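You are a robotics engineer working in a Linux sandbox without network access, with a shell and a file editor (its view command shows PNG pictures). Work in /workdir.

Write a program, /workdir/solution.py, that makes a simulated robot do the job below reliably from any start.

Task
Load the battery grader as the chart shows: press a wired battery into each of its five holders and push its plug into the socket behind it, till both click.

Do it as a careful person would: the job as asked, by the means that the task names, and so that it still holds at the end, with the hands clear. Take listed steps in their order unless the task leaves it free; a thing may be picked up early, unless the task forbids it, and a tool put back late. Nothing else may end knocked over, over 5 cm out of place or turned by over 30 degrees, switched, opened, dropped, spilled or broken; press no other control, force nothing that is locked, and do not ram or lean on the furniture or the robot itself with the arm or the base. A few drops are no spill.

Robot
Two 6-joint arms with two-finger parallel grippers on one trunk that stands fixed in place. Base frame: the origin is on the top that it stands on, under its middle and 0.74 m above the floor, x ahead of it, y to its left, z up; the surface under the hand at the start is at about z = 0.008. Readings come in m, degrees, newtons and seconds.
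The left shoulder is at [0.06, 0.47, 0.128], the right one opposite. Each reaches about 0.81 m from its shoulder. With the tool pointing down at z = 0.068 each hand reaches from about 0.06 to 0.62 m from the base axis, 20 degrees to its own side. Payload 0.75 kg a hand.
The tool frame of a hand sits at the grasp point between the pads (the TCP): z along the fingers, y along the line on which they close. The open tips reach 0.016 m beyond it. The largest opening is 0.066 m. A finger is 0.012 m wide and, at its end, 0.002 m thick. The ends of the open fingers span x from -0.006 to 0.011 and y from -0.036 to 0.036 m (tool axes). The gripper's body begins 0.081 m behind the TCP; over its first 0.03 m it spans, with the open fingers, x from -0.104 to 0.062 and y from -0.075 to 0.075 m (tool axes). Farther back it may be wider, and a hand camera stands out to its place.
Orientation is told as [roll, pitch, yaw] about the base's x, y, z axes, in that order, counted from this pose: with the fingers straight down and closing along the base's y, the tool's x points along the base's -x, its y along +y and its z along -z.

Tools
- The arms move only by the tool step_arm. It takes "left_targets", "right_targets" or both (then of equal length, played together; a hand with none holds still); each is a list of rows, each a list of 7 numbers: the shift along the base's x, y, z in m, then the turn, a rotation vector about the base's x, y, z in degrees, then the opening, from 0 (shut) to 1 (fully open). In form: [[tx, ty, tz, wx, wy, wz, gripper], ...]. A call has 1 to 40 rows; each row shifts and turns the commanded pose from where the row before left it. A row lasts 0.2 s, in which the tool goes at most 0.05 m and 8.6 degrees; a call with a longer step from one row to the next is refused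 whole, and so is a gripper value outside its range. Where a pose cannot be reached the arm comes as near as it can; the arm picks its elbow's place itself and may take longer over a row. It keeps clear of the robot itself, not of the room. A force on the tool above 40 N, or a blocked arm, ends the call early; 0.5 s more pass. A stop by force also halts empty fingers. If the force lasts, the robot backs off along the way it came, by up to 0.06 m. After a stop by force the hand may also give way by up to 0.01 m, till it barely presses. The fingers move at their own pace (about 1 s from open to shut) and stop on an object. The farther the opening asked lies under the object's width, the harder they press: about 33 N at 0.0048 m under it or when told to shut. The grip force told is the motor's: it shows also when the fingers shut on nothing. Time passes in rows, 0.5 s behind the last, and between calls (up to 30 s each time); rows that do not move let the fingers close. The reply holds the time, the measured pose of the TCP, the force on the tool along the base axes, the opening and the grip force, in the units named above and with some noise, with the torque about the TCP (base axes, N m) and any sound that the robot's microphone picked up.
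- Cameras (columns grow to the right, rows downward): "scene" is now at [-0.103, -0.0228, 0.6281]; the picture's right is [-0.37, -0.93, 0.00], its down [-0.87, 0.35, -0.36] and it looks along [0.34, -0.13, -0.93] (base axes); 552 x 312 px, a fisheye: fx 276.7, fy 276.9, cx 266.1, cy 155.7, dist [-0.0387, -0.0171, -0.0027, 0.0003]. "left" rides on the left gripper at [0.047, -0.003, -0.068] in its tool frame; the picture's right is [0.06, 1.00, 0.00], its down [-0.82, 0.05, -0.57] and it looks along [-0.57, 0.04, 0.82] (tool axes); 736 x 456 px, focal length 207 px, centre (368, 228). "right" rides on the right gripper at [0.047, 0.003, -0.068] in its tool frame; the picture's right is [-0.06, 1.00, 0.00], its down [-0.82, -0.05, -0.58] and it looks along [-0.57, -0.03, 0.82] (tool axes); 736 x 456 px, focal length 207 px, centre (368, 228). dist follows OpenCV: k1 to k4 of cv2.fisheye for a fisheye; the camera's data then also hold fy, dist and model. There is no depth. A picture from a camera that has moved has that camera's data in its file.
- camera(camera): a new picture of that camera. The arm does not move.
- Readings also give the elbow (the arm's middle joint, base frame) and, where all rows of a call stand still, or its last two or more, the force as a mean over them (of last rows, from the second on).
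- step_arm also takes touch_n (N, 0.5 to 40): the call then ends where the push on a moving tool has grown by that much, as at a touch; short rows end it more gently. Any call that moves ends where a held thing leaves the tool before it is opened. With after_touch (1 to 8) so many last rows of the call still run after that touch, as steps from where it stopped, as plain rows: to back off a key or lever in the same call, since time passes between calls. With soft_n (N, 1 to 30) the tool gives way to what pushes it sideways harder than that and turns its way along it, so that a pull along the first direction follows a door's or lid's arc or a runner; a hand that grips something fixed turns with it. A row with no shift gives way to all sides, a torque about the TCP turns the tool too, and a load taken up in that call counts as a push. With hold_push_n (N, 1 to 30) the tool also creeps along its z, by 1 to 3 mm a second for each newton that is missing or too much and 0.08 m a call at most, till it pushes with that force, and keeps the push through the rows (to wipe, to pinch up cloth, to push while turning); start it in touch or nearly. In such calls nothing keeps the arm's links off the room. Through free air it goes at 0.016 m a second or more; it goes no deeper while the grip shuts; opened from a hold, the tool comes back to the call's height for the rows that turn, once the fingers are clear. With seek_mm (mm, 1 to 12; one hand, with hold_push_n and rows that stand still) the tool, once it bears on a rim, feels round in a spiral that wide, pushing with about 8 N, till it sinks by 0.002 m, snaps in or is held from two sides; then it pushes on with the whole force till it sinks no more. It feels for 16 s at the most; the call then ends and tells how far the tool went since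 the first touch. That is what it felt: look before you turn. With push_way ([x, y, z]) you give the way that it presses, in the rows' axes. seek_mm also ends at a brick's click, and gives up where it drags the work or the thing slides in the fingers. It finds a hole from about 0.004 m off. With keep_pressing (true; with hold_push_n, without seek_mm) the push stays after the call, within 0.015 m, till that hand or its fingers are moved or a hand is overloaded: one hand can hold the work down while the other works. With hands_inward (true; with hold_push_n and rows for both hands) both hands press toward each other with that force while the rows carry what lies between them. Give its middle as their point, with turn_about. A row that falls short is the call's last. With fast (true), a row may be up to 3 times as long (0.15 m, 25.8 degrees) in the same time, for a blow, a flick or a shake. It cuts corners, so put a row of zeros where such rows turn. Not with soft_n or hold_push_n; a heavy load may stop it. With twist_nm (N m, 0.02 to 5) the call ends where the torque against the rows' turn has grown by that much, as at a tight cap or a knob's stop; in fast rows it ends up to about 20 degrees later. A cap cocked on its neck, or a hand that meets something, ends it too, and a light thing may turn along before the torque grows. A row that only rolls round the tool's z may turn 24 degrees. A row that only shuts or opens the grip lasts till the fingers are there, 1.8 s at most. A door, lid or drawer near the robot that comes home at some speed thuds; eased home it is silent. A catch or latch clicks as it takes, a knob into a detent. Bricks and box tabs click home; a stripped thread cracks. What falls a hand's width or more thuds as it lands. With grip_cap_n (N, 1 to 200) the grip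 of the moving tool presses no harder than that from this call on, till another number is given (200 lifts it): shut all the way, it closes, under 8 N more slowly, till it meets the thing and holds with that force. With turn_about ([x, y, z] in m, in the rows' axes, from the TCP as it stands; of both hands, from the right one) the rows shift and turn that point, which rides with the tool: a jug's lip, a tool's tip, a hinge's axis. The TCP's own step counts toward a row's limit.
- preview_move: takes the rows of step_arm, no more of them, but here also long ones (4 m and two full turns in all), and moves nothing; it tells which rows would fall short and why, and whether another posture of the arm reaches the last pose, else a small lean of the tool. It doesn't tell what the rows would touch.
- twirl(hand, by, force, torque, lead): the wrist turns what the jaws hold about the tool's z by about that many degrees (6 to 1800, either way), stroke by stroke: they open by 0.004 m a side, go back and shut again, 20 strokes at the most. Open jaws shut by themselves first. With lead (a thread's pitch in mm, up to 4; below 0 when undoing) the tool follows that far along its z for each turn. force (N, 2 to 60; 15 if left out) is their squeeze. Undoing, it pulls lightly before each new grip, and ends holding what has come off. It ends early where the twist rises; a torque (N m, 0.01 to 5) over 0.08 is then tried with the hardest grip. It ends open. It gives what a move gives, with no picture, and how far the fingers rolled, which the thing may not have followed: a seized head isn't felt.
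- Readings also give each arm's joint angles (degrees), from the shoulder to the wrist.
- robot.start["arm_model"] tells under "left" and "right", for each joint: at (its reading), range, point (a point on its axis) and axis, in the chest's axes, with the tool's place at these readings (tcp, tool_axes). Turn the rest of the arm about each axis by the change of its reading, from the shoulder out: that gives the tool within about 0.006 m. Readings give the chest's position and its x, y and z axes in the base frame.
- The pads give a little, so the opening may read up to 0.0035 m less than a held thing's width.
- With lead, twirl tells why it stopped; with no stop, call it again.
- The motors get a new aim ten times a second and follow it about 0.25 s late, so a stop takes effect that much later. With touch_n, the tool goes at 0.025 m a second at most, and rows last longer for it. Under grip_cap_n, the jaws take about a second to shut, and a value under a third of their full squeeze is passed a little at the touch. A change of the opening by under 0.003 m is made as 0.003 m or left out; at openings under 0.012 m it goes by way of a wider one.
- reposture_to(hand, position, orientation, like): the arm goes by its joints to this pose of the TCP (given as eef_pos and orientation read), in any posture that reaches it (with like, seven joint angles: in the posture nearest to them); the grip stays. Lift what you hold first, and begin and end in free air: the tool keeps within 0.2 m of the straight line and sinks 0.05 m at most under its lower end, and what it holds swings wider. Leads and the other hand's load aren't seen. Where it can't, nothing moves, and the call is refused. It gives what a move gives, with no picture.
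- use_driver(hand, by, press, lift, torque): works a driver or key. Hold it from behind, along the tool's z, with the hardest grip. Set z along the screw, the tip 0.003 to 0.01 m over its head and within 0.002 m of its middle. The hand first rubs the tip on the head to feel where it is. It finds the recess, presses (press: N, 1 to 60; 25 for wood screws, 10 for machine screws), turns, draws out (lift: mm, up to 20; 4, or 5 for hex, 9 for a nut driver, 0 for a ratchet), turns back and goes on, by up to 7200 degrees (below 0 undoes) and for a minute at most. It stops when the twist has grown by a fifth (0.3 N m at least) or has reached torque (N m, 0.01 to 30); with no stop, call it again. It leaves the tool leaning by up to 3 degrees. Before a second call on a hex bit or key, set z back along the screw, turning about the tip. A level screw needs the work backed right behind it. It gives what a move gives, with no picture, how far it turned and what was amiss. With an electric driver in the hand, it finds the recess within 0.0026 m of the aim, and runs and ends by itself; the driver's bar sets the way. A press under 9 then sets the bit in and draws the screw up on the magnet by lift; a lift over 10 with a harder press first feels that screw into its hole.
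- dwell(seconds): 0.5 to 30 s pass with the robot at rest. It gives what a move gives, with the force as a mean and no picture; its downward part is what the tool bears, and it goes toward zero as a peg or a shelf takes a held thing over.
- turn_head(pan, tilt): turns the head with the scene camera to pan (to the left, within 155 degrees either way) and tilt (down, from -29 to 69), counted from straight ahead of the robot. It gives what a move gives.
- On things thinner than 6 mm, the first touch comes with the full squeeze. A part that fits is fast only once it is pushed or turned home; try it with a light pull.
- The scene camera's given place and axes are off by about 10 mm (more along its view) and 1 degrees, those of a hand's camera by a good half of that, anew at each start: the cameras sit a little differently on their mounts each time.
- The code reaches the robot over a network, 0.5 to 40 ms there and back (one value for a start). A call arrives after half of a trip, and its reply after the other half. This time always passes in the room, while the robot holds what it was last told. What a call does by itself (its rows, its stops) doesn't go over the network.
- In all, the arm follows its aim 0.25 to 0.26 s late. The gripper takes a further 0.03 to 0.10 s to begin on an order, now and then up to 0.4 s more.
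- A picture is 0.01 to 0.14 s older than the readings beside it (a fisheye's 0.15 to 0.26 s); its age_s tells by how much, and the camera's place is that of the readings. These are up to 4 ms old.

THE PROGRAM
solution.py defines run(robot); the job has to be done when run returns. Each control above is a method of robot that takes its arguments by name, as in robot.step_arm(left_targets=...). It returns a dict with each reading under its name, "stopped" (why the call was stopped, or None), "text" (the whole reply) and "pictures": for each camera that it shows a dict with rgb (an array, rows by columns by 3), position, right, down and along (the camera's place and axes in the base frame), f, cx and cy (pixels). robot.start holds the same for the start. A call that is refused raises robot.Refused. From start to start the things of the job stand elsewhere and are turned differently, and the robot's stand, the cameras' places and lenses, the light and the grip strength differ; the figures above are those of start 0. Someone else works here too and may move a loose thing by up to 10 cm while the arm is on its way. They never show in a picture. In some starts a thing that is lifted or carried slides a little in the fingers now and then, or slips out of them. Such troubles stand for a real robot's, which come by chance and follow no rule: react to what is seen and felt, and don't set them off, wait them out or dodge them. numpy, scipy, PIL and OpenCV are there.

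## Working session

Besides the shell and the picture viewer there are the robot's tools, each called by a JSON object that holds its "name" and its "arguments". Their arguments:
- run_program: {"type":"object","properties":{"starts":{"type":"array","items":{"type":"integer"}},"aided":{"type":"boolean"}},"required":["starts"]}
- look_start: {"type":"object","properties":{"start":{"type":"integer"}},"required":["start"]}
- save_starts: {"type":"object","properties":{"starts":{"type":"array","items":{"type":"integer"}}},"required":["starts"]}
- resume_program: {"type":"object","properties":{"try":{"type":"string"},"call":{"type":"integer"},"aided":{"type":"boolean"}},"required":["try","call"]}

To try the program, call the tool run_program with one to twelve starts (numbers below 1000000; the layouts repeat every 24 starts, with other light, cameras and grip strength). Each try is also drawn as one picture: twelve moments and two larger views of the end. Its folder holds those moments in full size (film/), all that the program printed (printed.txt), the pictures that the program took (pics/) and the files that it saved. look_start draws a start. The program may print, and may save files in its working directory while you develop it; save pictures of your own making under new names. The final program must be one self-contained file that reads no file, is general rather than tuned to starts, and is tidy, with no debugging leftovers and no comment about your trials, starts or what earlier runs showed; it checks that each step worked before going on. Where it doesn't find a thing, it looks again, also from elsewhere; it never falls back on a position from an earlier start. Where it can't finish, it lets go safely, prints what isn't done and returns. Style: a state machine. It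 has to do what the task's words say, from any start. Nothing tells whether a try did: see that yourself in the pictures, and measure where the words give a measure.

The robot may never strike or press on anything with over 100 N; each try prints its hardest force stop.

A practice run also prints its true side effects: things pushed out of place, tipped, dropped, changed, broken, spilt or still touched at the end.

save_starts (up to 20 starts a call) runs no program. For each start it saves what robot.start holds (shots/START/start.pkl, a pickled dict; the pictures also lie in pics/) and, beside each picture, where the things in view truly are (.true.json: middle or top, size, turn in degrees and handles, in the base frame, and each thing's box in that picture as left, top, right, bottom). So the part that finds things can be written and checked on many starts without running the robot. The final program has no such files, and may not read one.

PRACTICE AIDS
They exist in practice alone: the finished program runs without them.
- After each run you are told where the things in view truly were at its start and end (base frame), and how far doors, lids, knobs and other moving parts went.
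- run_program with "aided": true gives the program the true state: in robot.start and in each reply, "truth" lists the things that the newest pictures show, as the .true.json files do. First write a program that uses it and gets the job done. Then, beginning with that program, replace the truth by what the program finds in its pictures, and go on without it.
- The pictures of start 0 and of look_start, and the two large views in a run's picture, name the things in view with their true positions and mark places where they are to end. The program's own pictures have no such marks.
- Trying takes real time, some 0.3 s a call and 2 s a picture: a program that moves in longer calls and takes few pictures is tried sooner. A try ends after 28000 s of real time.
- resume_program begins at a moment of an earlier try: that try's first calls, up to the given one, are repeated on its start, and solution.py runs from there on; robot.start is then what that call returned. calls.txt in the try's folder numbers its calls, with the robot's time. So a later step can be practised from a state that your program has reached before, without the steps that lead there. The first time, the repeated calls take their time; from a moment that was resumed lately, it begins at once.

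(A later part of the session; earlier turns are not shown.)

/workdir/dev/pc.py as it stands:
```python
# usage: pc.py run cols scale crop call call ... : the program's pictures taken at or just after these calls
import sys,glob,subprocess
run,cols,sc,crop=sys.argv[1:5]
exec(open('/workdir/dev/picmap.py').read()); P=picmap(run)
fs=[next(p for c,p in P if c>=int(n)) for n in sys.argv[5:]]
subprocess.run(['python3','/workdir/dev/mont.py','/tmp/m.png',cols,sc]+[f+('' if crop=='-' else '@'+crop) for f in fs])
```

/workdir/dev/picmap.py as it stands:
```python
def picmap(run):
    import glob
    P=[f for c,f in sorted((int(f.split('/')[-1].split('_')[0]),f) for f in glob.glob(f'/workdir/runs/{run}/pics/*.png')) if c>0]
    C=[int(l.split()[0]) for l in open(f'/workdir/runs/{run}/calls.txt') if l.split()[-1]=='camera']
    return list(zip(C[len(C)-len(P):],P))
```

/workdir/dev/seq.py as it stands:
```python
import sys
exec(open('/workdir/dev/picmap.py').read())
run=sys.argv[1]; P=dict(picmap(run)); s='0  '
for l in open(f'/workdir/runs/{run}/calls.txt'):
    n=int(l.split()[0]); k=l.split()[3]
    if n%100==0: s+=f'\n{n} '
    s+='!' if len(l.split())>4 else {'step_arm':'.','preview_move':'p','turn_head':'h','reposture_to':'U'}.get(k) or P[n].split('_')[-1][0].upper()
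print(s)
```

{"name": "run_program", "arguments": {"starts": [600052,600053,600054,600055,600056,600057,600058,600059]}}

```text
start 600052: the program ran to its end; ended at 888 s after 825 calls; force stops 0; side effects: none; picture: runs/123_start600052/film.png
truly, at the start (base frame, m): red battery lead middle [0.411, 0.363, 0.003]; wired battery middle [0.311, 0.349, 0.009], turned -86.0 degrees; red battery lead middle [0.307, 0.304, 0.003]; wired battery middle [0.226, 0.363, 0.009], turned -121.0 degrees; white lead plug middle [0.381, 0.271, 0.004], turned -121.0 degrees; red battery lead middle [0.386, 0.226, 0.003]; wired battery middle [0.289, 0.252, 0.009], turned -109.0 degrees; white lead plug middle [0.459, 0.192, 0.004], turned -109.0 degrees; red battery lead middle [0.212, -0.234, 0.003]; wired battery middle [0.128, -0.178, 0.009], turned -118.0 degrees; white lead plug middle [0.287, -0.263, 0.004], turned -118.0 degrees; red battery lead middle [0.306, -0.376, 0.003]; wired battery middle [0.213, -0.415, 0.009], turned -72.0 degrees; white lead plug middle [0.384, -0.36, 0.004], turned -72.0 degrees; loading chart middle [0.665, -0.045, 0.133], turned -91.0 degrees
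truly, at the end (base frame, m): red battery lead middle [0.401, 0.053, 0.021]; wired battery middle [0.33, 0.036, 0.021], turned -90.0 degrees; white lead plug middle [0.45, 0.036, 0.034], turned -90.0 degrees; red battery lead middle [0.406, 0.087, 0.021]; wired battery middle [0.331, 0.102, 0.021], turned -90.0 degrees; white lead plug middle [0.45, 0.102, 0.034], turned -90.0 degrees; red battery lead middle [0.401, -0.013, 0.022]; wired battery middle [0.329, -0.03, 0.021], turned -90.0 degrees; white lead plug middle [0.45, -0.03, 0.034], turned -90.0 degrees; red battery lead middle [0.4, -0.114, 0.022]; wired battery middle [0.329, -0.096, 0.021], turned -90.0 degrees; white lead plug middle [0.45, -0.096, 0.034], turned -90.0 degrees; red battery lead middle [0.406, -0.148, 0.021]; wired battery middle [0.331, -0.162, 0.021], turned -90.0 degrees; white lead plug middle [0.45, -0.162, 0.034], turned -90.0 degrees
PICK_CELL: the fingers do not get around it

start 600053: the program ran to its end; ended at 849 s after 796 calls; force stops 0; side effects: none; picture: runs/123_start600053/film.png
truly, at the start (base frame, m): red battery lead middle [0.346, 0.331, 0.003]; wired battery middle [0.245, 0.332, 0.009], turned -94.0 degrees; white lead plug middle [0.424, 0.318, 0.004], turned -94.0 degrees; red battery lead middle [0.39, 0.27, 0.003]; wired battery middle [0.29, 0.267, 0.009], turned -83.0 degrees; white lead plug middle [0.468, 0.288, 0.004], turned -83.0 degrees; red battery lead middle [0.307, 0.157, 0.003]; wired battery middle [0.232, 0.091, 0.009], turned -53.0 degrees; white lead plug middle [0.376, 0.198, 0.004], turned -53.0 degrees; red battery lead middle [0.279, -0.335, 0.003]; wired battery middle [0.192, -0.285, 0.009],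 turned -114.0 degrees; white lead plug middle [0.355, -0.36, 0.004], turned -114.0 degrees; red battery lead middle [0.318, -0.431, 0.003]; wired battery middle [0.219, -0.449, 0.009], turned -85.0 degrees; white lead plug middle [0.398, -0.433, 0.004], turned -85.0 degrees; loading chart middle [0.669, -0.08, 0.133], turned -90.0 degrees
truly, at the end (base frame, m): red battery lead middle [0.401, 0.068, 0.021]; wired battery middle [0.329, 0.052, 0.021], turned -90.0 degrees; white lead plug middle [0.45, 0.052, 0.034], turned -90.0 degrees; red battery lead middle [0.404, -0.029, 0.021]; wired battery middle [0.329, -0.014, 0.021], turned -90.0 degrees; white lead plug middle [0.45, -0.014, 0.034], turned -90.0 degrees; red battery lead middle [0.4, -0.062, 0.024]; wired battery middle [0.329, -0.08, 0.021], turned -90.0 degrees; white lead plug middle [0.45, -0.08, 0.034], turned -90.0 degrees; red battery lead middle [0.401, -0.164, 0.022]; wired battery middle [0.329, -0.146, 0.021], turned -90.0 degrees; white lead plug middle [0.45, -0.146, 0.034], turned -90.0 degrees; red battery lead middle [0.405, -0.197, 0.021]; wired battery middle [0.329, -0.212, 0.021], turned -90.0 degrees; white lead plug middle [0.45, -0.212, 0.034], turned -90.0 degrees
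PRESS_CELL: the battery did not click into its holder

start 600054: the program ran to its end; ended at 903 s after 837 calls; force stops 0; side effects: none; picture: runs/123_start600054/film.png
truly, at the start (base frame, m): red battery lead middle [0.283, 0.477, 0.003]; wired battery middle [0.195, 0.524, 0.009], turned -122.0 degrees; white lead plug middle [0.346, 0.428, 0.004], turned -122.0 degrees; red battery lead middle [0.26, 0.355, 0.003]; wired battery middle [0.161, 0.365, 0.009], turned -90.0 degrees; white lead plug middle [0.34, 0.364, 0.004], turned -90.0 degrees; red battery lead middle [0.462, 0.345, 0.003]; wired battery middle [0.373, 0.297, 0.009], turned -66.0 degrees; white lead plug middle [0.538, 0.369, 0.004], turned -66.0 degrees; red battery lead middle [0.238, -0.143, 0.003]; wired battery middle [0.151, -0.096, 0.009], turned -121.0 degrees; white lead plug middle [0.306, -0.187, 0.004], turned -121.0 degrees; red battery lead middle [0.328, -0.214, 0.005]; wired battery middle [0.243, -0.16, 0.009], turned -122.0 degrees; white lead plug middle [0.396, -0.254, 0.004], turned -122.0 degrees; loading chart middle [0.668, 0.041, 0.133], turned -91.0 degrees
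truly, at the end (base frame, m): red battery lead middle [0.4, 0.218, 0.022]; wired battery middle [0.329, 0.202, 0.021], turned -90.0 degrees; white lead plug middle [0.45, 0.202, 0.034], turned -90.0 degrees; red battery lead middle [0.403, 0.119, 0.02]; wired battery middle [0.33, 0.136, 0.021], turned -90.0 degrees; white lead plug middle [0.45, 0.136, 0.034], turned -90.0 degrees; red battery lead middle [0.401, 0.087, 0.022]; wired battery middle [0.329, 0.07, 0.021], turned -90.0 degrees; white lead plug middle [0.45, 0.07, 0.034], turned -90.0 degrees; red battery lead middle [0.402, 0.0, 0.021]; wired battery middle [0.331, 0.004, 0.021], turned -90.0 degrees; white lead plug middle [0.45, 0.004, 0.034], turned -90.0 degrees; red battery lead middle [0.398, -0.067, 0.033]; wired battery middle [0.331, -0.062, 0.021], turned -90.0 degrees; white lead plug middle [0.45, -0.062, 0.034], turned -90.0 degrees

start 600055: the program ran to its end; ended at 809 s after 761 calls; force stops 0; side effects: none; picture: runs/123_start600055/film.png
truly, at the start (base frame, m): red battery lead middle [0.309, 0.29, 0.003]; wired battery middle [0.209, 0.295, 0.009], turned -97.0 degrees; white lead plug middle [0.387, 0.273, 0.004], turned -97.0 degrees; wired battery middle [0.019, 0.219, 0.009], turned -95.0 degrees; red battery lead middle [0.17, 0.16, 0.003]; wired battery middle [0.069, 0.159, 0.009], turned -94.0 degrees; white lead plug middle [0.248, 0.146, 0.004], turned -94.0 degrees; red battery lead middle [0.128, -0.301, 0.003]; wired battery middle [0.123, -0.273, 0.009], turned 95.0 degrees; white lead plug middle [0.208, -0.302, 0.004], turned -79.0 degrees; red battery lead middle [0.327, -0.385, 0.003]; wired battery middle [0.228, -0.4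, 0.009], turned -86.0 degrees; white lead plug middle [0.407, -0.389, 0.004], turned -86.0 degrees; loading chart middle [0.506, -0.09, 0.133], turned -91.0 degrees
truly, at the end (base frame, m): red battery lead middle [0.251, 0.069, 0.022]; wired battery middle [0.181, 0.052, 0.021], turned -90.0 degrees; white lead plug middle [0.3, 0.052, 0.034], turned -91.0 degrees; red battery lead middle [0.255, -0.029, 0.021]; wired battery middle [0.18, -0.014, 0.021], turned -90.0 degrees; white lead plug middle [0.3, -0.014, 0.034], turned -90.0 degrees; red battery lead middle [0.251, -0.063, 0.022]; wired battery middle [0.18, -0.08, 0.021], turned -90.0 degrees; white lead plug middle [0.3, -0.08, 0.034], turned -90.0 degrees; red battery lead middle [0.242, -0.193, 0.025]; wired battery middle [0.181, -0.212, 0.021], turned -90.0 degrees; white lead plug middle [0.3, -0.212, 0.034], turned -90.0 degrees; red battery lead middle [0.256, -0.132, 0.021]; wired battery middle [0.181, -0.146, 0.021], turned -90.0 degrees; white lead plug middle [0.3, -0.146, 0.034], turned -90.0 degrees; lanyard box middle [0.55, 0.66, 0.038], turned -92.0 degrees

start 600056: the program ran to its end; ended at 807 s after 757 calls; force stops 0; side effects: none; picture: runs/123_start600056/film.png
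truly, at the start (base frame, m): red battery lead middle [0.379, 0.392, 0.003]; wired battery middle [0.285, 0.358, 0.009], turned -74.0 degrees; white lead plug middle [0.458, 0.407, 0.004], turned -74.0 degrees; red battery lead middle [0.315, 0.286, 0.003]; wired battery middle [0.215, 0.271, 0.009], turned -76.0 degrees; white lead plug middle [0.39, 0.315, 0.004], turned -76.0 degrees; red battery lead middle [0.265, 0.227, 0.003]; wired battery middle [0.165, 0.226, 0.009], turned -94.0 degrees; white lead plug middle [0.344, 0.213, 0.004], turned -94.0 degrees; red battery lead middle [0.417, -0.305, 0.003]; wired battery middle [0.32, -0.28, 0.009], turned -99.0 degrees; white lead plug middle [0.498, -0.308, 0.004], turned -99.0 degrees; red battery lead middle [0.262, -0.299, 0.003]; wired battery middle [0.169, -0.274, 0.009], turned -116.0 degrees; white lead plug middle [0.328, -0.338, 0.004], turned -119.0 degrees; loading chart middle [0.614, -0.048, 0.133], turned -91.0 degrees
truly, at the end (base frame, m): red battery lead middle [0.351, 0.118, 0.021]; wired battery middle [0.279, 0.102, 0.021], turned -90.0 degrees; white lead plug middle [0.4, 0.102, 0.034], turned -90.0 degrees; red battery lead middle [0.355, 0.021, 0.021]; wired battery middle [0.281, 0.036, 0.021], turned -90.0 degrees; white lead plug middle [0.4, 0.036, 0.034], turned -90.0 degrees; red battery lead middle [0.35, -0.013, 0.021]; wired battery middle [0.279, -0.03, 0.021], turned -90.0 degrees; white lead plug middle [0.4, -0.03, 0.034], turned -90.0 degrees; red battery lead middle [0.35, -0.18, 0.023]; wired battery middle [0.279, -0.162, 0.021], turned -90.0 degrees; white lead plug middle [0.4, -0.162, 0.034], turned -90.0 degrees; red battery lead middle [0.352, -0.079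, 0.021]; wired battery middle [0.279, -0.096, 0.021], turned -90.0 degrees; white lead plug middle [0.4, -0.096, 0.034], turned -90.0 degrees

start 600057: the program ran to its end; ended at 791 s after 728 calls; force stops 0; side effects: none; picture: runs/123_start600057/film.png
truly, at the start (base frame, m): red battery lead middle [0.38, 0.262, 0.006]; wired battery middle [0.285, 0.301, 0.009], turned -105.0 degrees; white lead plug middle [0.454, 0.225, 0.004], turned -113.0 degrees; red battery lead middle [0.353, 0.264, 0.003]; wired battery middle [0.256, 0.24, 0.009], turned -71.0 degrees; white lead plug middle [0.425, 0.3, 0.004], turned -71.0 degrees; red battery lead middle [0.232, 0.204, 0.005]; wired battery middle [0.175, 0.156, 0.009], turned 8.0 degrees; white lead plug middle [0.315, 0.208, 0.004], turned -85.0 degrees; red battery lead middle [0.21, -0.311, 0.003]; wired battery middle [0.121, -0.265, 0.009], turned -112.0 degrees; white lead plug middle [0.287, -0.332, 0.004], turned -112.0 degrees; red battery lead middle [0.367, -0.399, 0.003]; wired battery middle [0.293, -0.467, 0.009], turned -53.0 degrees; white lead plug middle [0.436, -0.358, 0.004], turned -53.0 degrees; loading chart middle [0.608, -0.043, 0.133], turned -90.0 degrees
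truly, at the end (base frame, m): red battery lead middle [0.352, -0.082, 0.023]; wired battery middle [0.28, -0.08, 0.021], turned -90.0 degrees; white lead plug middle [0.4, -0.08, 0.034], turned -90.0 degrees; red battery lead middle [0.354, -0.029, 0.021]; wired battery middle [0.279, -0.014, 0.021], turned -90.0 degrees; white lead plug middle [0.4, -0.014, 0.034], turned -90.0 degrees; red battery lead middle [0.344, 0.034, 0.025]; wired battery middle [0.279, 0.052, 0.021], turned -90.0 degrees; white lead plug middle [0.4, 0.052, 0.034], turned -90.0 degrees; red battery lead middle [0.351, -0.164, 0.022]; wired battery middle [0.279, -0.146, 0.021], turned -90.0 degrees; white lead plug middle [0.4, -0.146, 0.034], turned -90.0 degrees; red battery lead middle [0.355, -0.197, 0.021]; wired battery middle [0.28, -0.212, 0.021], turned -90.0 degrees; white lead plug middle [0.4, -0.212, 0.034], turned -90.0 degrees

start 600058: the program ran to its end; ended at 744 s after 719 calls; force stops 0; side effects: none; picture: runs/123_start600058/film.png
truly, at the start (base frame, m): red battery lead middle [0.268, 0.368, 0.003]; wired battery middle [0.168, 0.367, 0.009], turned -94.0 degrees; white lead plug middle [0.348, 0.356, 0.004], turned -94.0 degrees; red battery lead middle [0.273, 0.175, 0.003]; wired battery middle [0.173, 0.182, 0.009], turned -89.0 degrees; white lead plug middle [0.353, 0.186, 0.004], turned -89.0 degrees; red battery lead middle [0.374, 0.22, 0.003]; wired battery middle [0.275, 0.235, 0.009], turned -103.0 degrees; white lead plug middle [0.45, 0.195, 0.004], turned -103.0 degrees; red battery lead middle [0.409, -0.334, 0.006]; wired battery middle [0.311, -0.296, 0.009], turned -114.0 degrees; white lead plug middle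 [0.489, -0.36, 0.004], turned -104.0 degrees; red battery lead middle [0.476, -0.387, 0.003]; wired battery middle [0.376, -0.395, 0.009], turned -90.0 degrees; white lead plug middle [0.556, -0.396, 0.004], turned -90.0 degrees; loading chart middle [0.658, 0.004, 0.133], turned -91.0 degrees
truly, at the end (base frame, m): red battery lead middle [0.401, 0.118, 0.022]; wired battery middle [0.33, 0.102, 0.021], turned -90.0 degrees; white lead plug middle [0.45, 0.102, 0.034], turned -90.0 degrees; red battery lead middle [0.405, -0.045, 0.021]; wired battery middle [0.33, -0.03, 0.021], turned -90.0 degrees; white lead plug middle [0.45, -0.03, 0.034], turned -90.0 degrees; red battery lead middle [0.401, 0.053, 0.023]; wired battery middle [0.331, 0.036, 0.021], turned -90.0 degrees; white lead plug middle [0.45, 0.036, 0.034], turned -90.0 degrees; red battery lead middle [0.407, -0.097, 0.023]; wired battery middle [0.331, -0.096, 0.021], turned -90.0 degrees; white lead plug middle [0.449, -0.096, 0.034], turned -90.0 degrees; red battery lead middle [0.404, -0.147, 0.021]; wired battery middle [0.329, -0.162, 0.021], turned -90.0 degrees; white lead plug middle [0.45, -0.162, 0.034], turned -90.0 degrees

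start 600059: the program ran to its end; ended at 858 s after 784 calls; force stops 0; side effects: none; picture: runs/123_start600059/film.png
truly, at the start (base frame, m): red battery lead middle [0.215, 0.314, 0.003]; wired battery middle [0.116, 0.302, 0.009], turned -87.0 degrees; white lead plug middle [0.295, 0.312, 0.004], turned -87.0 degrees; red battery lead middle [0.219, 0.252, 0.003]; wired battery middle [0.119, 0.265, 0.009], turned -92.0 degrees; white lead plug middle [0.299, 0.259, 0.004], turned -92.0 degrees; red battery lead middle [0.227, 0.168, 0.003]; wired battery middle [0.13, 0.144, 0.009], turned -81.0 degrees; white lead plug middle [0.307, 0.173, 0.004], turned -81.0 degrees; red battery lead middle [0.42, -0.376, 0.003]; wired battery middle [0.344, -0.31, 0.009], turned -125.0 degrees; white lead plug middle [0.49, -0.414, 0.004], turned -125.0 degrees; red battery lead middle [0.261, -0.435, 0.003]; wired battery middle [0.174, -0.383, 0.009], turned -126.0 degrees; white lead plug middle [0.32, -0.488, 0.004], turned -126.0 degrees; loading chart middle [0.616, -0.156, 0.133], turned -92.0 degrees
truly, at the end (base frame, m): red battery lead middle [0.351, 0.068, 0.021]; wired battery middle [0.279, 0.052, 0.021], turned -90.0 degrees; white lead plug middle [0.4, 0.052, 0.034], turned -90.0 degrees; red battery lead middle [0.356, -0.029, 0.021]; wired battery middle [0.281, -0.014, 0.021], turned -90.0 degrees; white lead plug middle [0.4, -0.014, 0.034], turned -90.0 degrees; red battery lead middle [0.351, -0.063, 0.021]; wired battery middle [0.279, -0.08, 0.021], turned -90.0 degrees; white lead plug middle [0.4, -0.08, 0.034], turned -90.0 degrees; red battery lead middle [0.351, -0.164, 0.023]; wired battery middle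 [0.281, -0.146, 0.021], turned -90.0 degrees; white lead plug middle [0.4, -0.146, 0.034], turned -90.0 degrees; red battery lead middle [0.352, -0.196, 0.021]; wired battery middle [0.28, -0.212, 0.021], turned -90.0 degrees; white lead plug middle [0.4, -0.212, 0.034], turned -90.0 degrees
```

{"name": "run_program", "arguments": {"starts": [600063,600065,600066,600067,600068,600069,600070,600071]}}

```text
start 600063: the program ran to its end; ended at 850 s after 779 calls; force stops 0; side effects: none; picture: runs/124_start600063/film.png
truly, at the start (base frame, m): red battery lead middle [0.178, 0.278, 0.003]; wired battery middle [0.09, 0.23, 0.009], turned -66.0 degrees; white lead plug middle [0.254, 0.304, 0.004], turned -66.0 degrees; red battery lead middle [0.326, 0.229, 0.003]; wired battery middle [0.226, 0.236, 0.009], turned -89.0 degrees; white lead plug middle [0.405, 0.24, 0.004], turned -89.0 degrees; red battery lead middle [0.294, 0.202, 0.003]; wired battery middle [0.195, 0.189, 0.009], turned -87.0 degrees; white lead plug middle [0.374, 0.199, 0.004], turned -87.0 degrees; red battery lead middle [0.238, -0.347, 0.003]; wired battery middle [0.142, -0.318, 0.009], turned -102.0 degrees; white lead plug middle [0.317, -0.354, 0.004], turned -102.0 degrees; red battery lead middle [0.434, -0.427, 0.003]; wired battery middle [0.336, -0.405, 0.009], turned -108.0 degrees; white lead plug middle [0.507, -0.46, 0.004], turned -108.0 degrees; loading chart middle [0.61, -0.115, 0.133], turned -93.0 degrees
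truly, at the end (base frame, m): red battery lead middle [0.35, 0.003, 0.022]; wired battery middle [0.279, -0.014, 0.021], turned -90.0 degrees; white lead plug middle [0.4, -0.014, 0.034], turned -90.0 degrees; red battery lead middle [0.355, 0.037, 0.021]; wired battery middle [0.28, 0.052, 0.021], turned -90.0 degrees; white lead plug middle [0.4, 0.052, 0.034], turned -90.0 degrees; red battery lead middle [0.352, -0.063, 0.022]; wired battery middle [0.281, -0.08, 0.021], turned -90.0 degrees; white lead plug middle [0.4, -0.08, 0.034], turned -90.0 degrees; red battery lead middle [0.352, -0.164, 0.021]; wired battery middle [0.279, -0.146, 0.021], turned -90.0 degrees; white lead plug middle [0.4, -0.146, 0.034], turned -90.0 degrees; red battery lead middle [0.355, -0.197, 0.022]; wired battery middle [0.279, -0.212, 0.021], turned -90.0 degrees; white lead plug middle [0.4, -0.212, 0.034], turned -90.0 degrees

start 600065: the program ran to its end; ended at 2164 s after 1742 calls; force stops 0; side effects: none; picture: runs/124_start600065/film.png
truly, at the start (base frame, m): red battery lead middle [0.23, 0.396, 0.003]; wired battery middle [0.151, 0.334, 0.009], turned -56.0 degrees; white lead plug middle [0.3, 0.435, 0.004], turned -56.0 degrees; red battery lead middle [0.302, 0.229, 0.003]; wired battery middle [0.208, 0.264, 0.009], turned -115.0 degrees; white lead plug middle [0.37, 0.188, 0.004], turned -115.0 degrees; red battery lead middle [0.356, 0.278, 0.022]; wired battery middle [0.28, 0.289, 0.009], turned -102.0 degrees; white lead plug middle [0.41, 0.289, 0.004], turned -98.0 degrees; red battery lead middle [0.28, -0.309, 0.003]; wired battery middle [0.18, -0.314, 0.009], turned -82.0 degrees; white lead plug middle [0.358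, -0.288, 0.004], turned -82.0 degrees; red battery lead middle [0.409, -0.415, 0.003]; wired battery middle [0.309, -0.413, 0.009], turned -96.0 degrees; white lead plug middle [0.488, -0.432, 0.004], turned -96.0 degrees; loading chart middle [0.671, 0.082, 0.133], turned -91.0 degrees
truly, at the end (base frame, m): red battery lead middle [0.401, 0.052, 0.021]; wired battery middle [0.329, 0.036, 0.021], turned -90.0 degrees; white lead plug middle [0.45, 0.036, 0.034], turned -90.0 degrees; red battery lead middle [0.402, -0.013, 0.023]; wired battery middle [0.331, -0.03, 0.021], turned -90.0 degrees; white lead plug middle [0.45, -0.03, 0.034], turned -90.0 degrees; red battery lead middle [0.422, 0.119, 0.046]; wired battery middle [0.331, 0.102, 0.022], turned -90.0 degrees; white lead plug middle [0.449, 0.154, 0.049], turned -87.0 degrees; red battery lead middle [0.401, -0.114, 0.022]; wired battery middle [0.329, -0.096, 0.021], turned -90.0 degrees; white lead plug middle [0.45, -0.096, 0.034], turned -90.0 degrees; red battery lead middle [0.405, -0.148, 0.021]; wired battery middle [0.33, -0.162, 0.021], turned -90.0 degrees; white lead plug middle [0.45, -0.162, 0.034], turned -90.0 degrees
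PICK_PLUG: the plug is no longer where it was
PICK_PLUG: the fingers do not have it by its sides
Not done: CH 1 is not plugged in.

start 600066: the program ran to its end; ended at 777 s after 744 calls; force stops 0; side effects: none; picture: runs/124_start600066/film.png
truly, at the start (base frame, m): red battery lead middle [0.262, 0.335, 0.003]; wired battery middle [0.17, 0.297, 0.009], turned -72.0 degrees; white lead plug middle [0.34, 0.353, 0.004], turned -72.0 degrees; red battery lead middle [0.364, 0.223, 0.003]; wired battery middle [0.271, 0.259, 0.009], turned -106.0 degrees; white lead plug middle [0.444, 0.211, 0.004], turned -106.0 degrees; red battery lead middle [0.368, 0.23, 0.004]; wired battery middle [0.286, 0.172, 0.009], turned -59.0 degrees; white lead plug middle [0.441, 0.264, 0.004], turned -59.0 degrees; red battery lead middle [0.206, -0.335, 0.003]; wired battery middle [0.107, -0.317, 0.009], turned -95.0 degrees; white lead plug middle [0.286, -0.332, 0.004], turned -95.0 degrees; red battery lead middle [0.355, -0.434, 0.003]; wired battery middle [0.258, -0.459, 0.009], turned -80.0 degrees; white lead plug middle [0.435, -0.429, 0.004], turned -80.0 degrees; loading chart middle [0.614, -0.143, 0.133], turned -92.0 degrees
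truly, at the end (base frame, m): red battery lead middle [0.351, 0.068, 0.022]; wired battery middle [0.279, 0.052, 0.021], turned -90.0 degrees; white lead plug middle [0.4, 0.052, 0.034], turned -90.0 degrees; red battery lead middle [0.356, -0.029, 0.021]; wired battery middle [0.281, -0.014, 0.021], turned -90.0 degrees; white lead plug middle [0.4, -0.014, 0.034], turned -90.0 degrees; red battery lead middle [0.351, -0.063, 0.022]; wired battery middle [0.28, -0.08, 0.021], turned -90.0 degrees; white lead plug middle [0.4, -0.08, 0.034], turned -90.0 degrees; red battery lead middle [0.352, -0.163, 0.022]; wired battery middle [0.281, -0.146, 0.022], turned -90.0 degrees; white lead plug middle [0.4, -0.146, 0.034], turned -90.0 degrees; red battery lead middle [0.355, -0.197, 0.021]; wired battery middle [0.28, -0.212, 0.022], turned -90.0 degrees; white lead plug middle [0.4, -0.212, 0.034], turned -90.0 degrees

start 600067: the program ran to its end; ended at 740 s after 717 calls; force stops 0; side effects: none; picture: runs/124_start600067/film.png
truly, at the start (base frame, m): red battery lead middle [0.414, 0.378, 0.003]; wired battery middle [0.322, 0.339, 0.009], turned -71.0 degrees; white lead plug middle [0.491, 0.398, 0.004], turned -71.0 degrees; red battery lead middle [0.315, 0.269, 0.003]; wired battery middle [0.215, 0.273, 0.009], turned -87.0 degrees; white lead plug middle [0.394, 0.283, 0.004], turned -87.0 degrees; red battery lead middle [0.336, 0.162, 0.003]; wired battery middle [0.242, 0.129, 0.009], turned -75.0 degrees; white lead plug middle [0.415, 0.174, 0.004], turned -75.0 degrees; red battery lead middle [0.188, -0.323, 0.003]; wired battery middle [0.092, -0.295, 0.009], turned -101.0 degrees; white lead plug middle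 [0.268, -0.329, 0.004], turned -101.0 degrees; red battery lead middle [0.359, -0.356, 0.003]; wired battery middle [0.276, -0.412, 0.009], turned -61.0 degrees; white lead plug middle [0.433, -0.325, 0.004], turned -61.0 degrees; loading chart middle [0.61, -0.071, 0.133], turned -90.0 degrees
truly, at the end (base frame, m): red battery lead middle [0.352, 0.068, 0.021]; wired battery middle [0.28, 0.052, 0.021], turned -90.0 degrees; white lead plug middle [0.4, 0.052, 0.034], turned -90.0 degrees; red battery lead middle [0.356, -0.028, 0.022]; wired battery middle [0.28, -0.014, 0.021], turned -90.0 degrees; white lead plug middle [0.4, -0.014, 0.034], turned -90.0 degrees; red battery lead middle [0.351, -0.063, 0.021]; wired battery middle [0.279, -0.08, 0.021], turned -90.0 degrees; white lead plug middle [0.4, -0.08, 0.034], turned -90.0 degrees; red battery lead middle [0.351, -0.164, 0.022]; wired battery middle [0.279, -0.146, 0.021], turned -90.0 degrees; white lead plug middle [0.4, -0.146, 0.034], turned -90.0 degrees; red battery lead middle [0.355, -0.198, 0.021]; wired battery middle [0.28, -0.212, 0.021], turned -90.0 degrees; white lead plug middle [0.4, -0.212, 0.034], turned -90.0 degrees; lanyard box middle [0.65, 0.66, 0.038], turned -92.0 degrees

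start 600068: the program ran to its end; ended at 815 s after 781 calls; force stops 0; side effects: none; picture: runs/124_start600068/film.png
truly, at the start (base frame, m): red battery lead middle [0.405, 0.294, 0.003]; wired battery middle [0.306, 0.309, 0.009], turned -103.0 degrees; white lead plug middle [0.481, 0.269, 0.004], turned -103.0 degrees; red battery lead middle [0.202, 0.114, 0.003]; wired battery middle [0.102, 0.12, 0.009], turned -88.0 degrees; white lead plug middle [0.281, 0.126, 0.004], turned -88.0 degrees; red battery lead middle [0.298, 0.242, 0.003]; wired battery middle [0.23, 0.239, 0.009], turned -120.0 degrees; white lead plug middle [0.36, 0.238, 0.004], turned -86.0 degrees; red battery lead middle [0.348, -0.39, 0.003]; wired battery middle [0.251, -0.367, 0.009], turned -98.0 degrees; white lead plug middle [0.428, -0.392, 0.004], turned -98.0 degrees; red battery lead middle [0.28, -0.382, 0.008]; wired battery middle [0.185, -0.386, 0.009], turned -122.0 degrees; white lead plug middle [0.359, -0.357, 0.004], turned -90.0 degrees; loading chart middle [0.614, -0.073, 0.133], turned -89.0 degrees
truly, at the end (base frame, m): red battery lead middle [0.351, 0.002, 0.021]; wired battery middle [0.28, -0.014, 0.021], turned -90.0 degrees; white lead plug middle [0.4, -0.014, 0.034], turned -90.0 degrees; red battery lead middle [0.353, -0.096, 0.021]; wired battery middle [0.279, -0.08, 0.021], turned -90.0 degrees; white lead plug middle [0.4, -0.08, 0.034], turned -90.0 degrees; red battery lead middle [0.35, 0.071, 0.026]; wired battery middle [0.28, 0.052, 0.021], turned -90.0 degrees; white lead plug middle [0.4, 0.052, 0.034], turned -90.0 degrees; red battery lead middle [0.352, -0.164, 0.025]; wired battery middle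 [0.279, -0.146, 0.021], turned -90.0 degrees; white lead plug middle [0.4, -0.146, 0.034], turned -90.0 degrees; red battery lead middle [0.35, -0.199, 0.024]; wired battery middle [0.279, -0.212, 0.022], turned -90.0 degrees; white lead plug middle [0.4, -0.212, 0.034], turned -90.0 degrees; lanyard box middle [0.65, 0.66, 0.038], turned -92.0 degrees

start 600069: the program ran to its end; ended at 1145 s after 1075 calls; force stops 0; side effects: none; picture: runs/124_start600069/film.png
truly, at the start (base frame, m): wired battery middle [-0.055, 0.268, 0.009], turned -74.0 degrees; wired battery middle [0.02, 0.347, 0.009], turned -107.0 degrees; wired battery middle [-0.017, 0.163, 0.009], turned -72.0 degrees; red battery lead middle [0.068, -0.219, 0.003]; wired battery middle [-0.02, -0.171, 0.009], turned -114.0 degrees; white lead plug middle [0.145, -0.243, 0.004], turned -114.0 degrees; red battery lead middle [0.127, -0.265, 0.003]; wired battery middle [0.027, -0.26, 0.009], turned -88.0 degrees; white lead plug middle [0.206, -0.255, 0.004], turned -88.0 degrees; loading chart middle [0.453, -0.012, 0.133], turned -90.0 degrees
truly, at the end (base frame, m): red battery lead middle [0.201, 0.116, 0.023]; wired battery middle [0.131, 0.102, 0.021], turned -90.0 degrees; white lead plug middle [0.25, 0.102, 0.034], turned -90.0 degrees; red battery lead middle [0.204, 0.021, 0.021]; wired battery middle [0.131, 0.036, 0.021], turned -90.0 degrees; white lead plug middle [0.25, 0.036, 0.034], turned -90.0 degrees; red battery lead middle [0.202, -0.013, 0.022]; wired battery middle [0.131, -0.03, 0.021], turned -90.0 degrees; white lead plug middle [0.25, -0.03, 0.034], turned -90.0 degrees; red battery lead middle [0.201, -0.114, 0.023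]; wired battery middle [0.13, -0.096, 0.021], turned -90.0 degrees; white lead plug middle [0.25, -0.096, 0.034], turned -91.0 degrees; red battery lead middle [0.202, -0.178, 0.02]; wired battery middle [0.13, -0.162, 0.021], turned -90.0 degrees; white lead plug middle [0.25, -0.162, 0.034], turned -90.0 degrees; lanyard box middle [0.5, 0.71, 0.038], turned -92.0 degrees
PICK_PLUG: the plug is no longer where it was
TOUCH_PANEL: the plug does not get to the panel

start 600070: the program ran to its end; ended at 745 s after 705 calls; force stops 0; side effects: none; picture: runs/124_start600070/film.png
truly, at the start (base frame, m): red battery lead middle [0.292, 0.378, 0.003]; wired battery middle [0.193, 0.387, 0.009], turned -99.0 degrees; white lead plug middle [0.37, 0.358, 0.004], turned -99.0 degrees; red battery lead middle [0.391, 0.299, 0.003]; wired battery middle [0.293, 0.279, 0.009], turned -73.0 degrees; white lead plug middle [0.464, 0.331, 0.004], turned -73.0 degrees; red battery lead middle [0.254, 0.195, 0.003]; wired battery middle [0.16, 0.161, 0.009], turned -75.0 degrees; white lead plug middle [0.333, 0.207, 0.004], turned -75.0 degrees; red battery lead middle [0.294, -0.312, 0.003]; wired battery middle [0.194, -0.315, 0.009], turned -83.0 degrees; white lead plug middle [0.372, -0.293, 0.004], turned -83.0 degrees; red battery lead middle [0.354, -0.291, 0.007]; wired battery middle [0.28, -0.306, 0.011], turned -48.0 degrees; white lead plug middle [0.41, -0.309, 0.004], turned -60.0 degrees; loading chart middle [0.658, -0.048, 0.133], turned -91.0 degrees
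truly, at the end (base frame, m): red battery lead middle [0.401, 0.118, 0.021]; wired battery middle [0.33, 0.102, 0.021], turned -90.0 degrees; white lead plug middle [0.45, 0.102, 0.034], turned -89.0 degrees; red battery lead middle [0.405, 0.021, 0.021]; wired battery middle [0.33, 0.036, 0.021], turned -90.0 degrees; white lead plug middle [0.45, 0.036, 0.034], turned -90.0 degrees; red battery lead middle [0.4, -0.013, 0.022]; wired battery middle [0.329, -0.03, 0.021], turned -90.0 degrees; white lead plug middle [0.45, -0.03, 0.034], turned -90.0 degrees; red battery lead middle [0.401, -0.114, 0.022]; wired battery middle [0.329, -0.096, 0.021], turned -90.0 degrees; white lead plug middle [0.45, -0.096, 0.034], turned -90.0 degrees; red battery lead middle [0.407, -0.154, 0.024]; wired battery middle [0.329, -0.162, 0.021], turned -90.0 degrees; white lead plug middle [0.45, -0.162, 0.034], turned -90.0 degrees

start 600071: the program ran to its end; ended at 791 s after 762 calls; force stops 0; side effects: none; picture: runs/124_start600071/film.png
truly, at the start (base frame, m): red battery lead middle [0.484, 0.322, 0.003]; wired battery middle [0.385, 0.34, 0.009], turned -104.0 degrees; white lead plug middle [0.559, 0.296, 0.004], turned -104.0 degrees; red battery lead middle [0.418, 0.192, 0.004]; wired battery middle [0.321, 0.219, 0.009], turned -110.0 degrees; white lead plug middle [0.489, 0.156, 0.004], turned -110.0 degrees; red battery lead middle [0.471, 0.211, 0.003]; wired battery middle [0.387, 0.156, 0.009], turned -62.0 degrees; white lead plug middle [0.545, 0.241, 0.004], turned -62.0 degrees; red battery lead middle [0.294, -0.286, 0.003]; wired battery middle [0.197, -0.261, 0.009], turned -99.0 degrees; white lead plug middle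 [0.374, -0.289, 0.004], turned -99.0 degrees; red battery lead middle [0.364, -0.429, 0.003]; wired battery middle [0.264, -0.433, 0.009], turned -92.0 degrees; white lead plug middle [0.443, -0.441, 0.004], turned -92.0 degrees; loading chart middle [0.655, -0.092, 0.133], turned -89.0 degrees
truly, at the end (base frame, m): red battery lead middle [0.402, 0.002, 0.021]; wired battery middle [0.33, -0.014, 0.021], turned -90.0 degrees; white lead plug middle [0.45, -0.014, 0.034], turned -90.0 degrees; red battery lead middle [0.4, 0.067, 0.03]; wired battery middle [0.33, 0.052, 0.021], turned -90.0 degrees; white lead plug middle [0.45, 0.052, 0.034], turned -90.0 degrees; red battery lead middle [0.401, -0.063, 0.021]; wired battery middle [0.329, -0.08, 0.021], turned -90.0 degrees; white lead plug middle [0.45, -0.08, 0.034], turned -90.0 degrees; red battery lead middle [0.4, -0.164, 0.021]; wired battery middle [0.329, -0.146, 0.021], turned -90.0 degrees; white lead plug middle [0.45, -0.146, 0.034], turned -90.0 degrees; red battery lead middle [0.404, -0.197, 0.021]; wired battery middle [0.329, -0.212, 0.021], turned -90.0 degrees; white lead plug middle [0.45, -0.212, 0.034], turned -89.0 degrees
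```

```bash
cd /workdir && cmp solution.py bak/final_v8.py && echo v8; python3 dev/seq.py 124_start600065; cat dev/midres.py
```

```text
v8
0  ..hS.L.L.L.L...R.R.R.R..hSp.Rp.Rp.Rp.Rp.Rp.Rp.Rp.Rp.Rp.R..p.Lp.Lp.Lp.Lp.Lp.Lp.Lp.Lp.Lp.Lp.Lp.Lp.Lp.
100 Lp.Lp.Lp.Lp.Lp.Lp.Lp.L..p.R.R..........R.R.................hSp.Lp.Lp.Lp.Lp.L.p.L.L.......L.L........
200 .........hSppppp.L.L.........L.L.................hSp.R..R.......R.R.................hSp.L..L.......L
300 .L.................p.Lp.Lp.Lp.Lp.Lp..L.........L.p.Lp.Lp.Lp.Lp.Lp.Lp.Lp.Lp..L.L...L....p.Lp.Lp.Lp.Lp
400 .Lp.Lp.Lp.Lp..L.p..L...L..L..L.........L.p.Lp.Lp.Lp.Lp.Lp..L...................p.Lp.Lp.Lp.Lp.Lp..L..
500 ..............p.Lp.Lp.Lp.Lp.Lp..L....L........L..............L......................p.Rp.R.p.Rp.Rp.R
600 p..R.R.......R..............R.......................p.Rp.R.p.Rp.Rp.Rp..R....R..........R............
700 ................R.......................p.Rp.R.p.Rp.Rp.Rp..R..R.....R..............R................
800 ...........p.Lp.Lp.Lp.Lp.Lp.Lp.Lp.Lp..L...........L.p.Lp.Lp.Lp.Lp.Lp.Lp.Lp.Lp.Lp.Lp.Lp..L...........
900 .....p.Lp.Lp.Lp.Lp.Lp.Lp.Lp.Lp.Lp.Lp.Lp..L...................p.Lp.Lp.Lp.Lp.Lp.Lp.Lp.Lp.Lp.Lp.Lp..L..
1000 .................p.Lp.Lp.Lp.Lp.Lp.Lp.Lp.Lp..L.........L.p.Lp.Lp.Lp.Lp.Lp.Lp.Lp.Lp.Lp.Lp.Lp..L.......
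1100 ..L.p.Lp.Lp.Lp.Lp.Lp.Lp.Lp.Lp.Lp.Lp.Lp..L................p.Lp.Lp.Lp.Lp.Lp.Lp.Lp.Lp.Lp.Lp.Lp..L......
1200 ..........p.Lp.Lp.Lp.Lp.Lp.Lp.Lp.Lp.Lp.Lp.Lp.Lp.Lp.Lp..L...................p.Lp.Lp.Lp.Lp.Lp.Lp.Lp.Lp
1300 .Lp.Lp.Lp..L.........L.p.Lp.Lp.Lp.Lp.Lp.Lp.Lp.Lp.Lp.Lp.Lp..L.........L.p.Lp.Lp.Lp.Lp.Lp.Lp.Lp.Lp.Lp.
1400 Lp.Lp..L...................p.Lp.Lp.Lp.Lp.Lp.Lp.Lp.Lp.Lp.Lp.Lp.Lp.Lp.Lp.Lp.Lp.Lp..L..................
1500 .p.Lp.Lp.Lp.Lp.L.p.Lp.Lp.L.p.Lp.Lp.L.p..L...................p.Lp.Lp.Lp.Lp.Lp.Lp.Lp.Lp.Lp.Lp.Lp..L...
1600 ......L.p.Lp.Lp.Lp.Lp.Lp.Lp.Lp.Lp.Lp.Lp.Lp..L.........L.L.L...L.L.L...L.L.L...L.L.L...p.Lp.Lp.Lp.L..
1700 p.Rp.R.p.Rp.R.p.Rp.R.p.Rp.R.p.Rp.R.p.Rp.R..
# usage: midres.py RUN START plugged curled [maxfail]: a dev build that goes on from the middle of a final-build run (all seated)
import sys; run_,n_,chs,curl_,mf_=sys.argv[1],sys.argv[2],eval(sys.argv[3]),eval(sys.argv[4]),int(sys.argv[5])
exec(open('/workdir/dev/off.py').read()); exec(open('/workdir/dev/pv.py').read())
class R: pass
r=R(); r.start=pickle.load(open(f'/workdir/shots/{n_}/start.pkl','rb')); job=Job(r)
s=picview(picmap(run_)[0][1]); s.camera=s.told; row=find_holder_row(s,(0.28,0),(0.3,0.4)); job.scene_fix=righted(s.told,row)@inv(s.told)
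for h in job.hands.values():
    h.stand=inv(flat_pose((*row[0],0),row[1])); assert h.find_mount(View(r.start['pictures'][h.side]))
job.seated={c:Battery(seat_pose(c),'left') for c in range(5)}; job.plugged=set(chs); job.clicked=set(chs)
for c,b in job.seated.items(): b.pose=seat_pose(c); b.lead=apply(b.pose,np.array([[0.03,0,0],[0.06 if c in curl_ else 0.17,0,0]]))
if len(sys.argv)>6:
    for c in eval(sys.argv[6]): del job.seated[c]
    job.towed_to=[pose(None,(x,y,0)) for x in (0.02,0.15) for y in np.arange(-0.45,0.46,0.05)]
open('/tmp/e1.py','w').write('RESUME=(0,%r)\n'%base64.b64encode(zlib.compress(frozen(job,State.CALIBRATE)))+'''
def calibrate(self):
    rng=np.random.default_rng(0)
    for hand in self.hands.values(): hand.reply=self.robot.start; hand.command=hand.reading()
    for hand in self.hands.values():
        side=SIDES[hand.side]; self.take(hand); hand.move(hand.leaning(tip_pose((0,side*0.1,0.16)),(0,0,0))); v=hand.look(); best=(0,None)
        for k in range(600):
            g=nudged(v.camera,rng.normal(size=6)*np.r_[[3*DEG]*3,[0.008]*3]); f=Fit(v,grader_outline,g,np.eye(4),np.r_[[4*DEG]*3,[12*MM]*3],(14,8,5,3,2),g[:3,3])
            if f.count>best[0]: best=f.count,inv(f.pose)@g
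        note(best[0],between(v.camera,best[1])); hand.find_grader(v,best[1],(8,5,3,2))
        for place,yaw,tilt in CALIBRATION:
            if hand.move(hand.leaning(tip_pose(np.multiply(place,(1,side,1)),side*yaw,tilt))): hand.find_grader(hand.look(),reaches=(12,6,3,2))
    return State.PLAN
Job.calibrate=calibrate
def STOP(job,state): return state in (State.PLAN,State.CHECK_CELL) and (sum(job.failures[c] for c in range(5))>=%d or set(%r)<=job.plugged)
'''%(mf_,curl_))
os.system('sh /workdir/dev/mk.sh dev/x_dev.py dev/drv.py /tmp/e1.py')
```

View /workdir/runs/124_start600065/film.png

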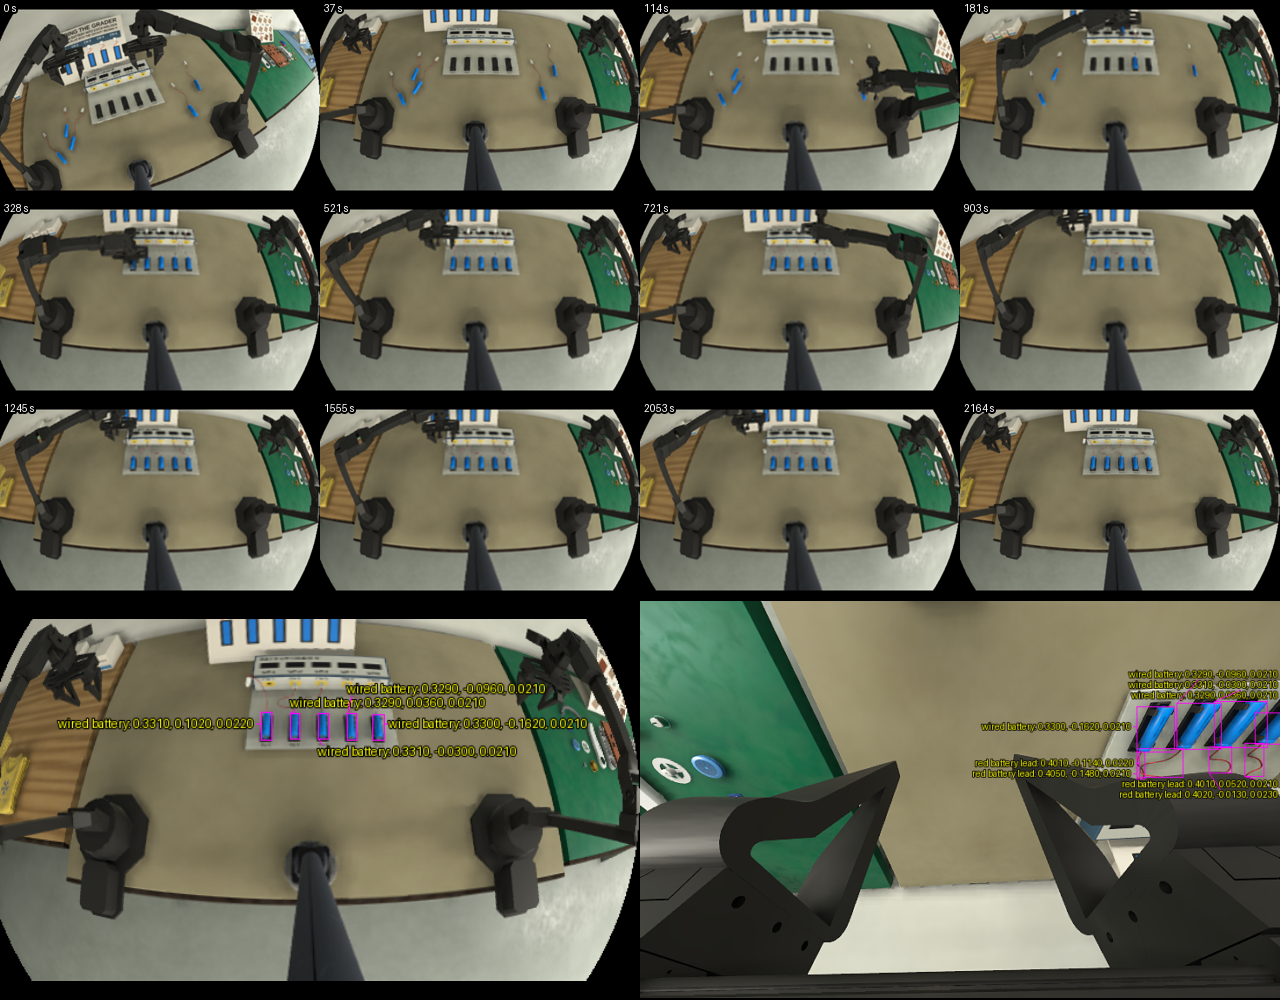

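```bash
cd /workdir && python3 dev/pc.py 124_start600065 4 1.6 240,130,500,400 330 357 396 442 822 864 917 972 1029 1066 1115 1167 1222 1285 1333 1382; cat dev/mont.py
```

```text
import cv2,sys,numpy as np
# usage: mont.py out cols scale files...   (hand pictures are turned upright)
out=sys.argv[1]; cols=int(sys.argv[2]); sc=float(sys.argv[3]); ims=[]
for f in sys.argv[4:]:
    crop=None
    if '@' in f: f,c=f.split('@'); crop=[int(x) for x in c.split(',')]
    im=cv2.imread(f)
    if crop: im=im[crop[1]:crop[3],crop[0]:crop[2]]
    if 'left' in f or 'right' in f: im=cv2.rotate(im,cv2.ROTATE_180)
    im=cv2.resize(im,None,fx=sc,fy=sc,interpolation=cv2.INTER_CUBIC if sc>1 else cv2.INTER_AREA)
    cv2.putText(im,f.split('/')[-1][:-4],(5,15),0,0.5,(0,255,255),1); ims.append(im)
H=max(i.shape[0] for i in ims);W=max(i.shape[1] for i in ims)
ims=[cv2.copyMakeBorder(i,0,H-i.shape[0],0,W-i.shape[1],0) for i in ims]
while len(ims)%cols: ims.append(np.zeros_like(ims[0]))
cv2.imwrite(out,np.vstack([np.hstack(ims[i:i+cols]) for i in range(0,len(ims),cols)]))
```

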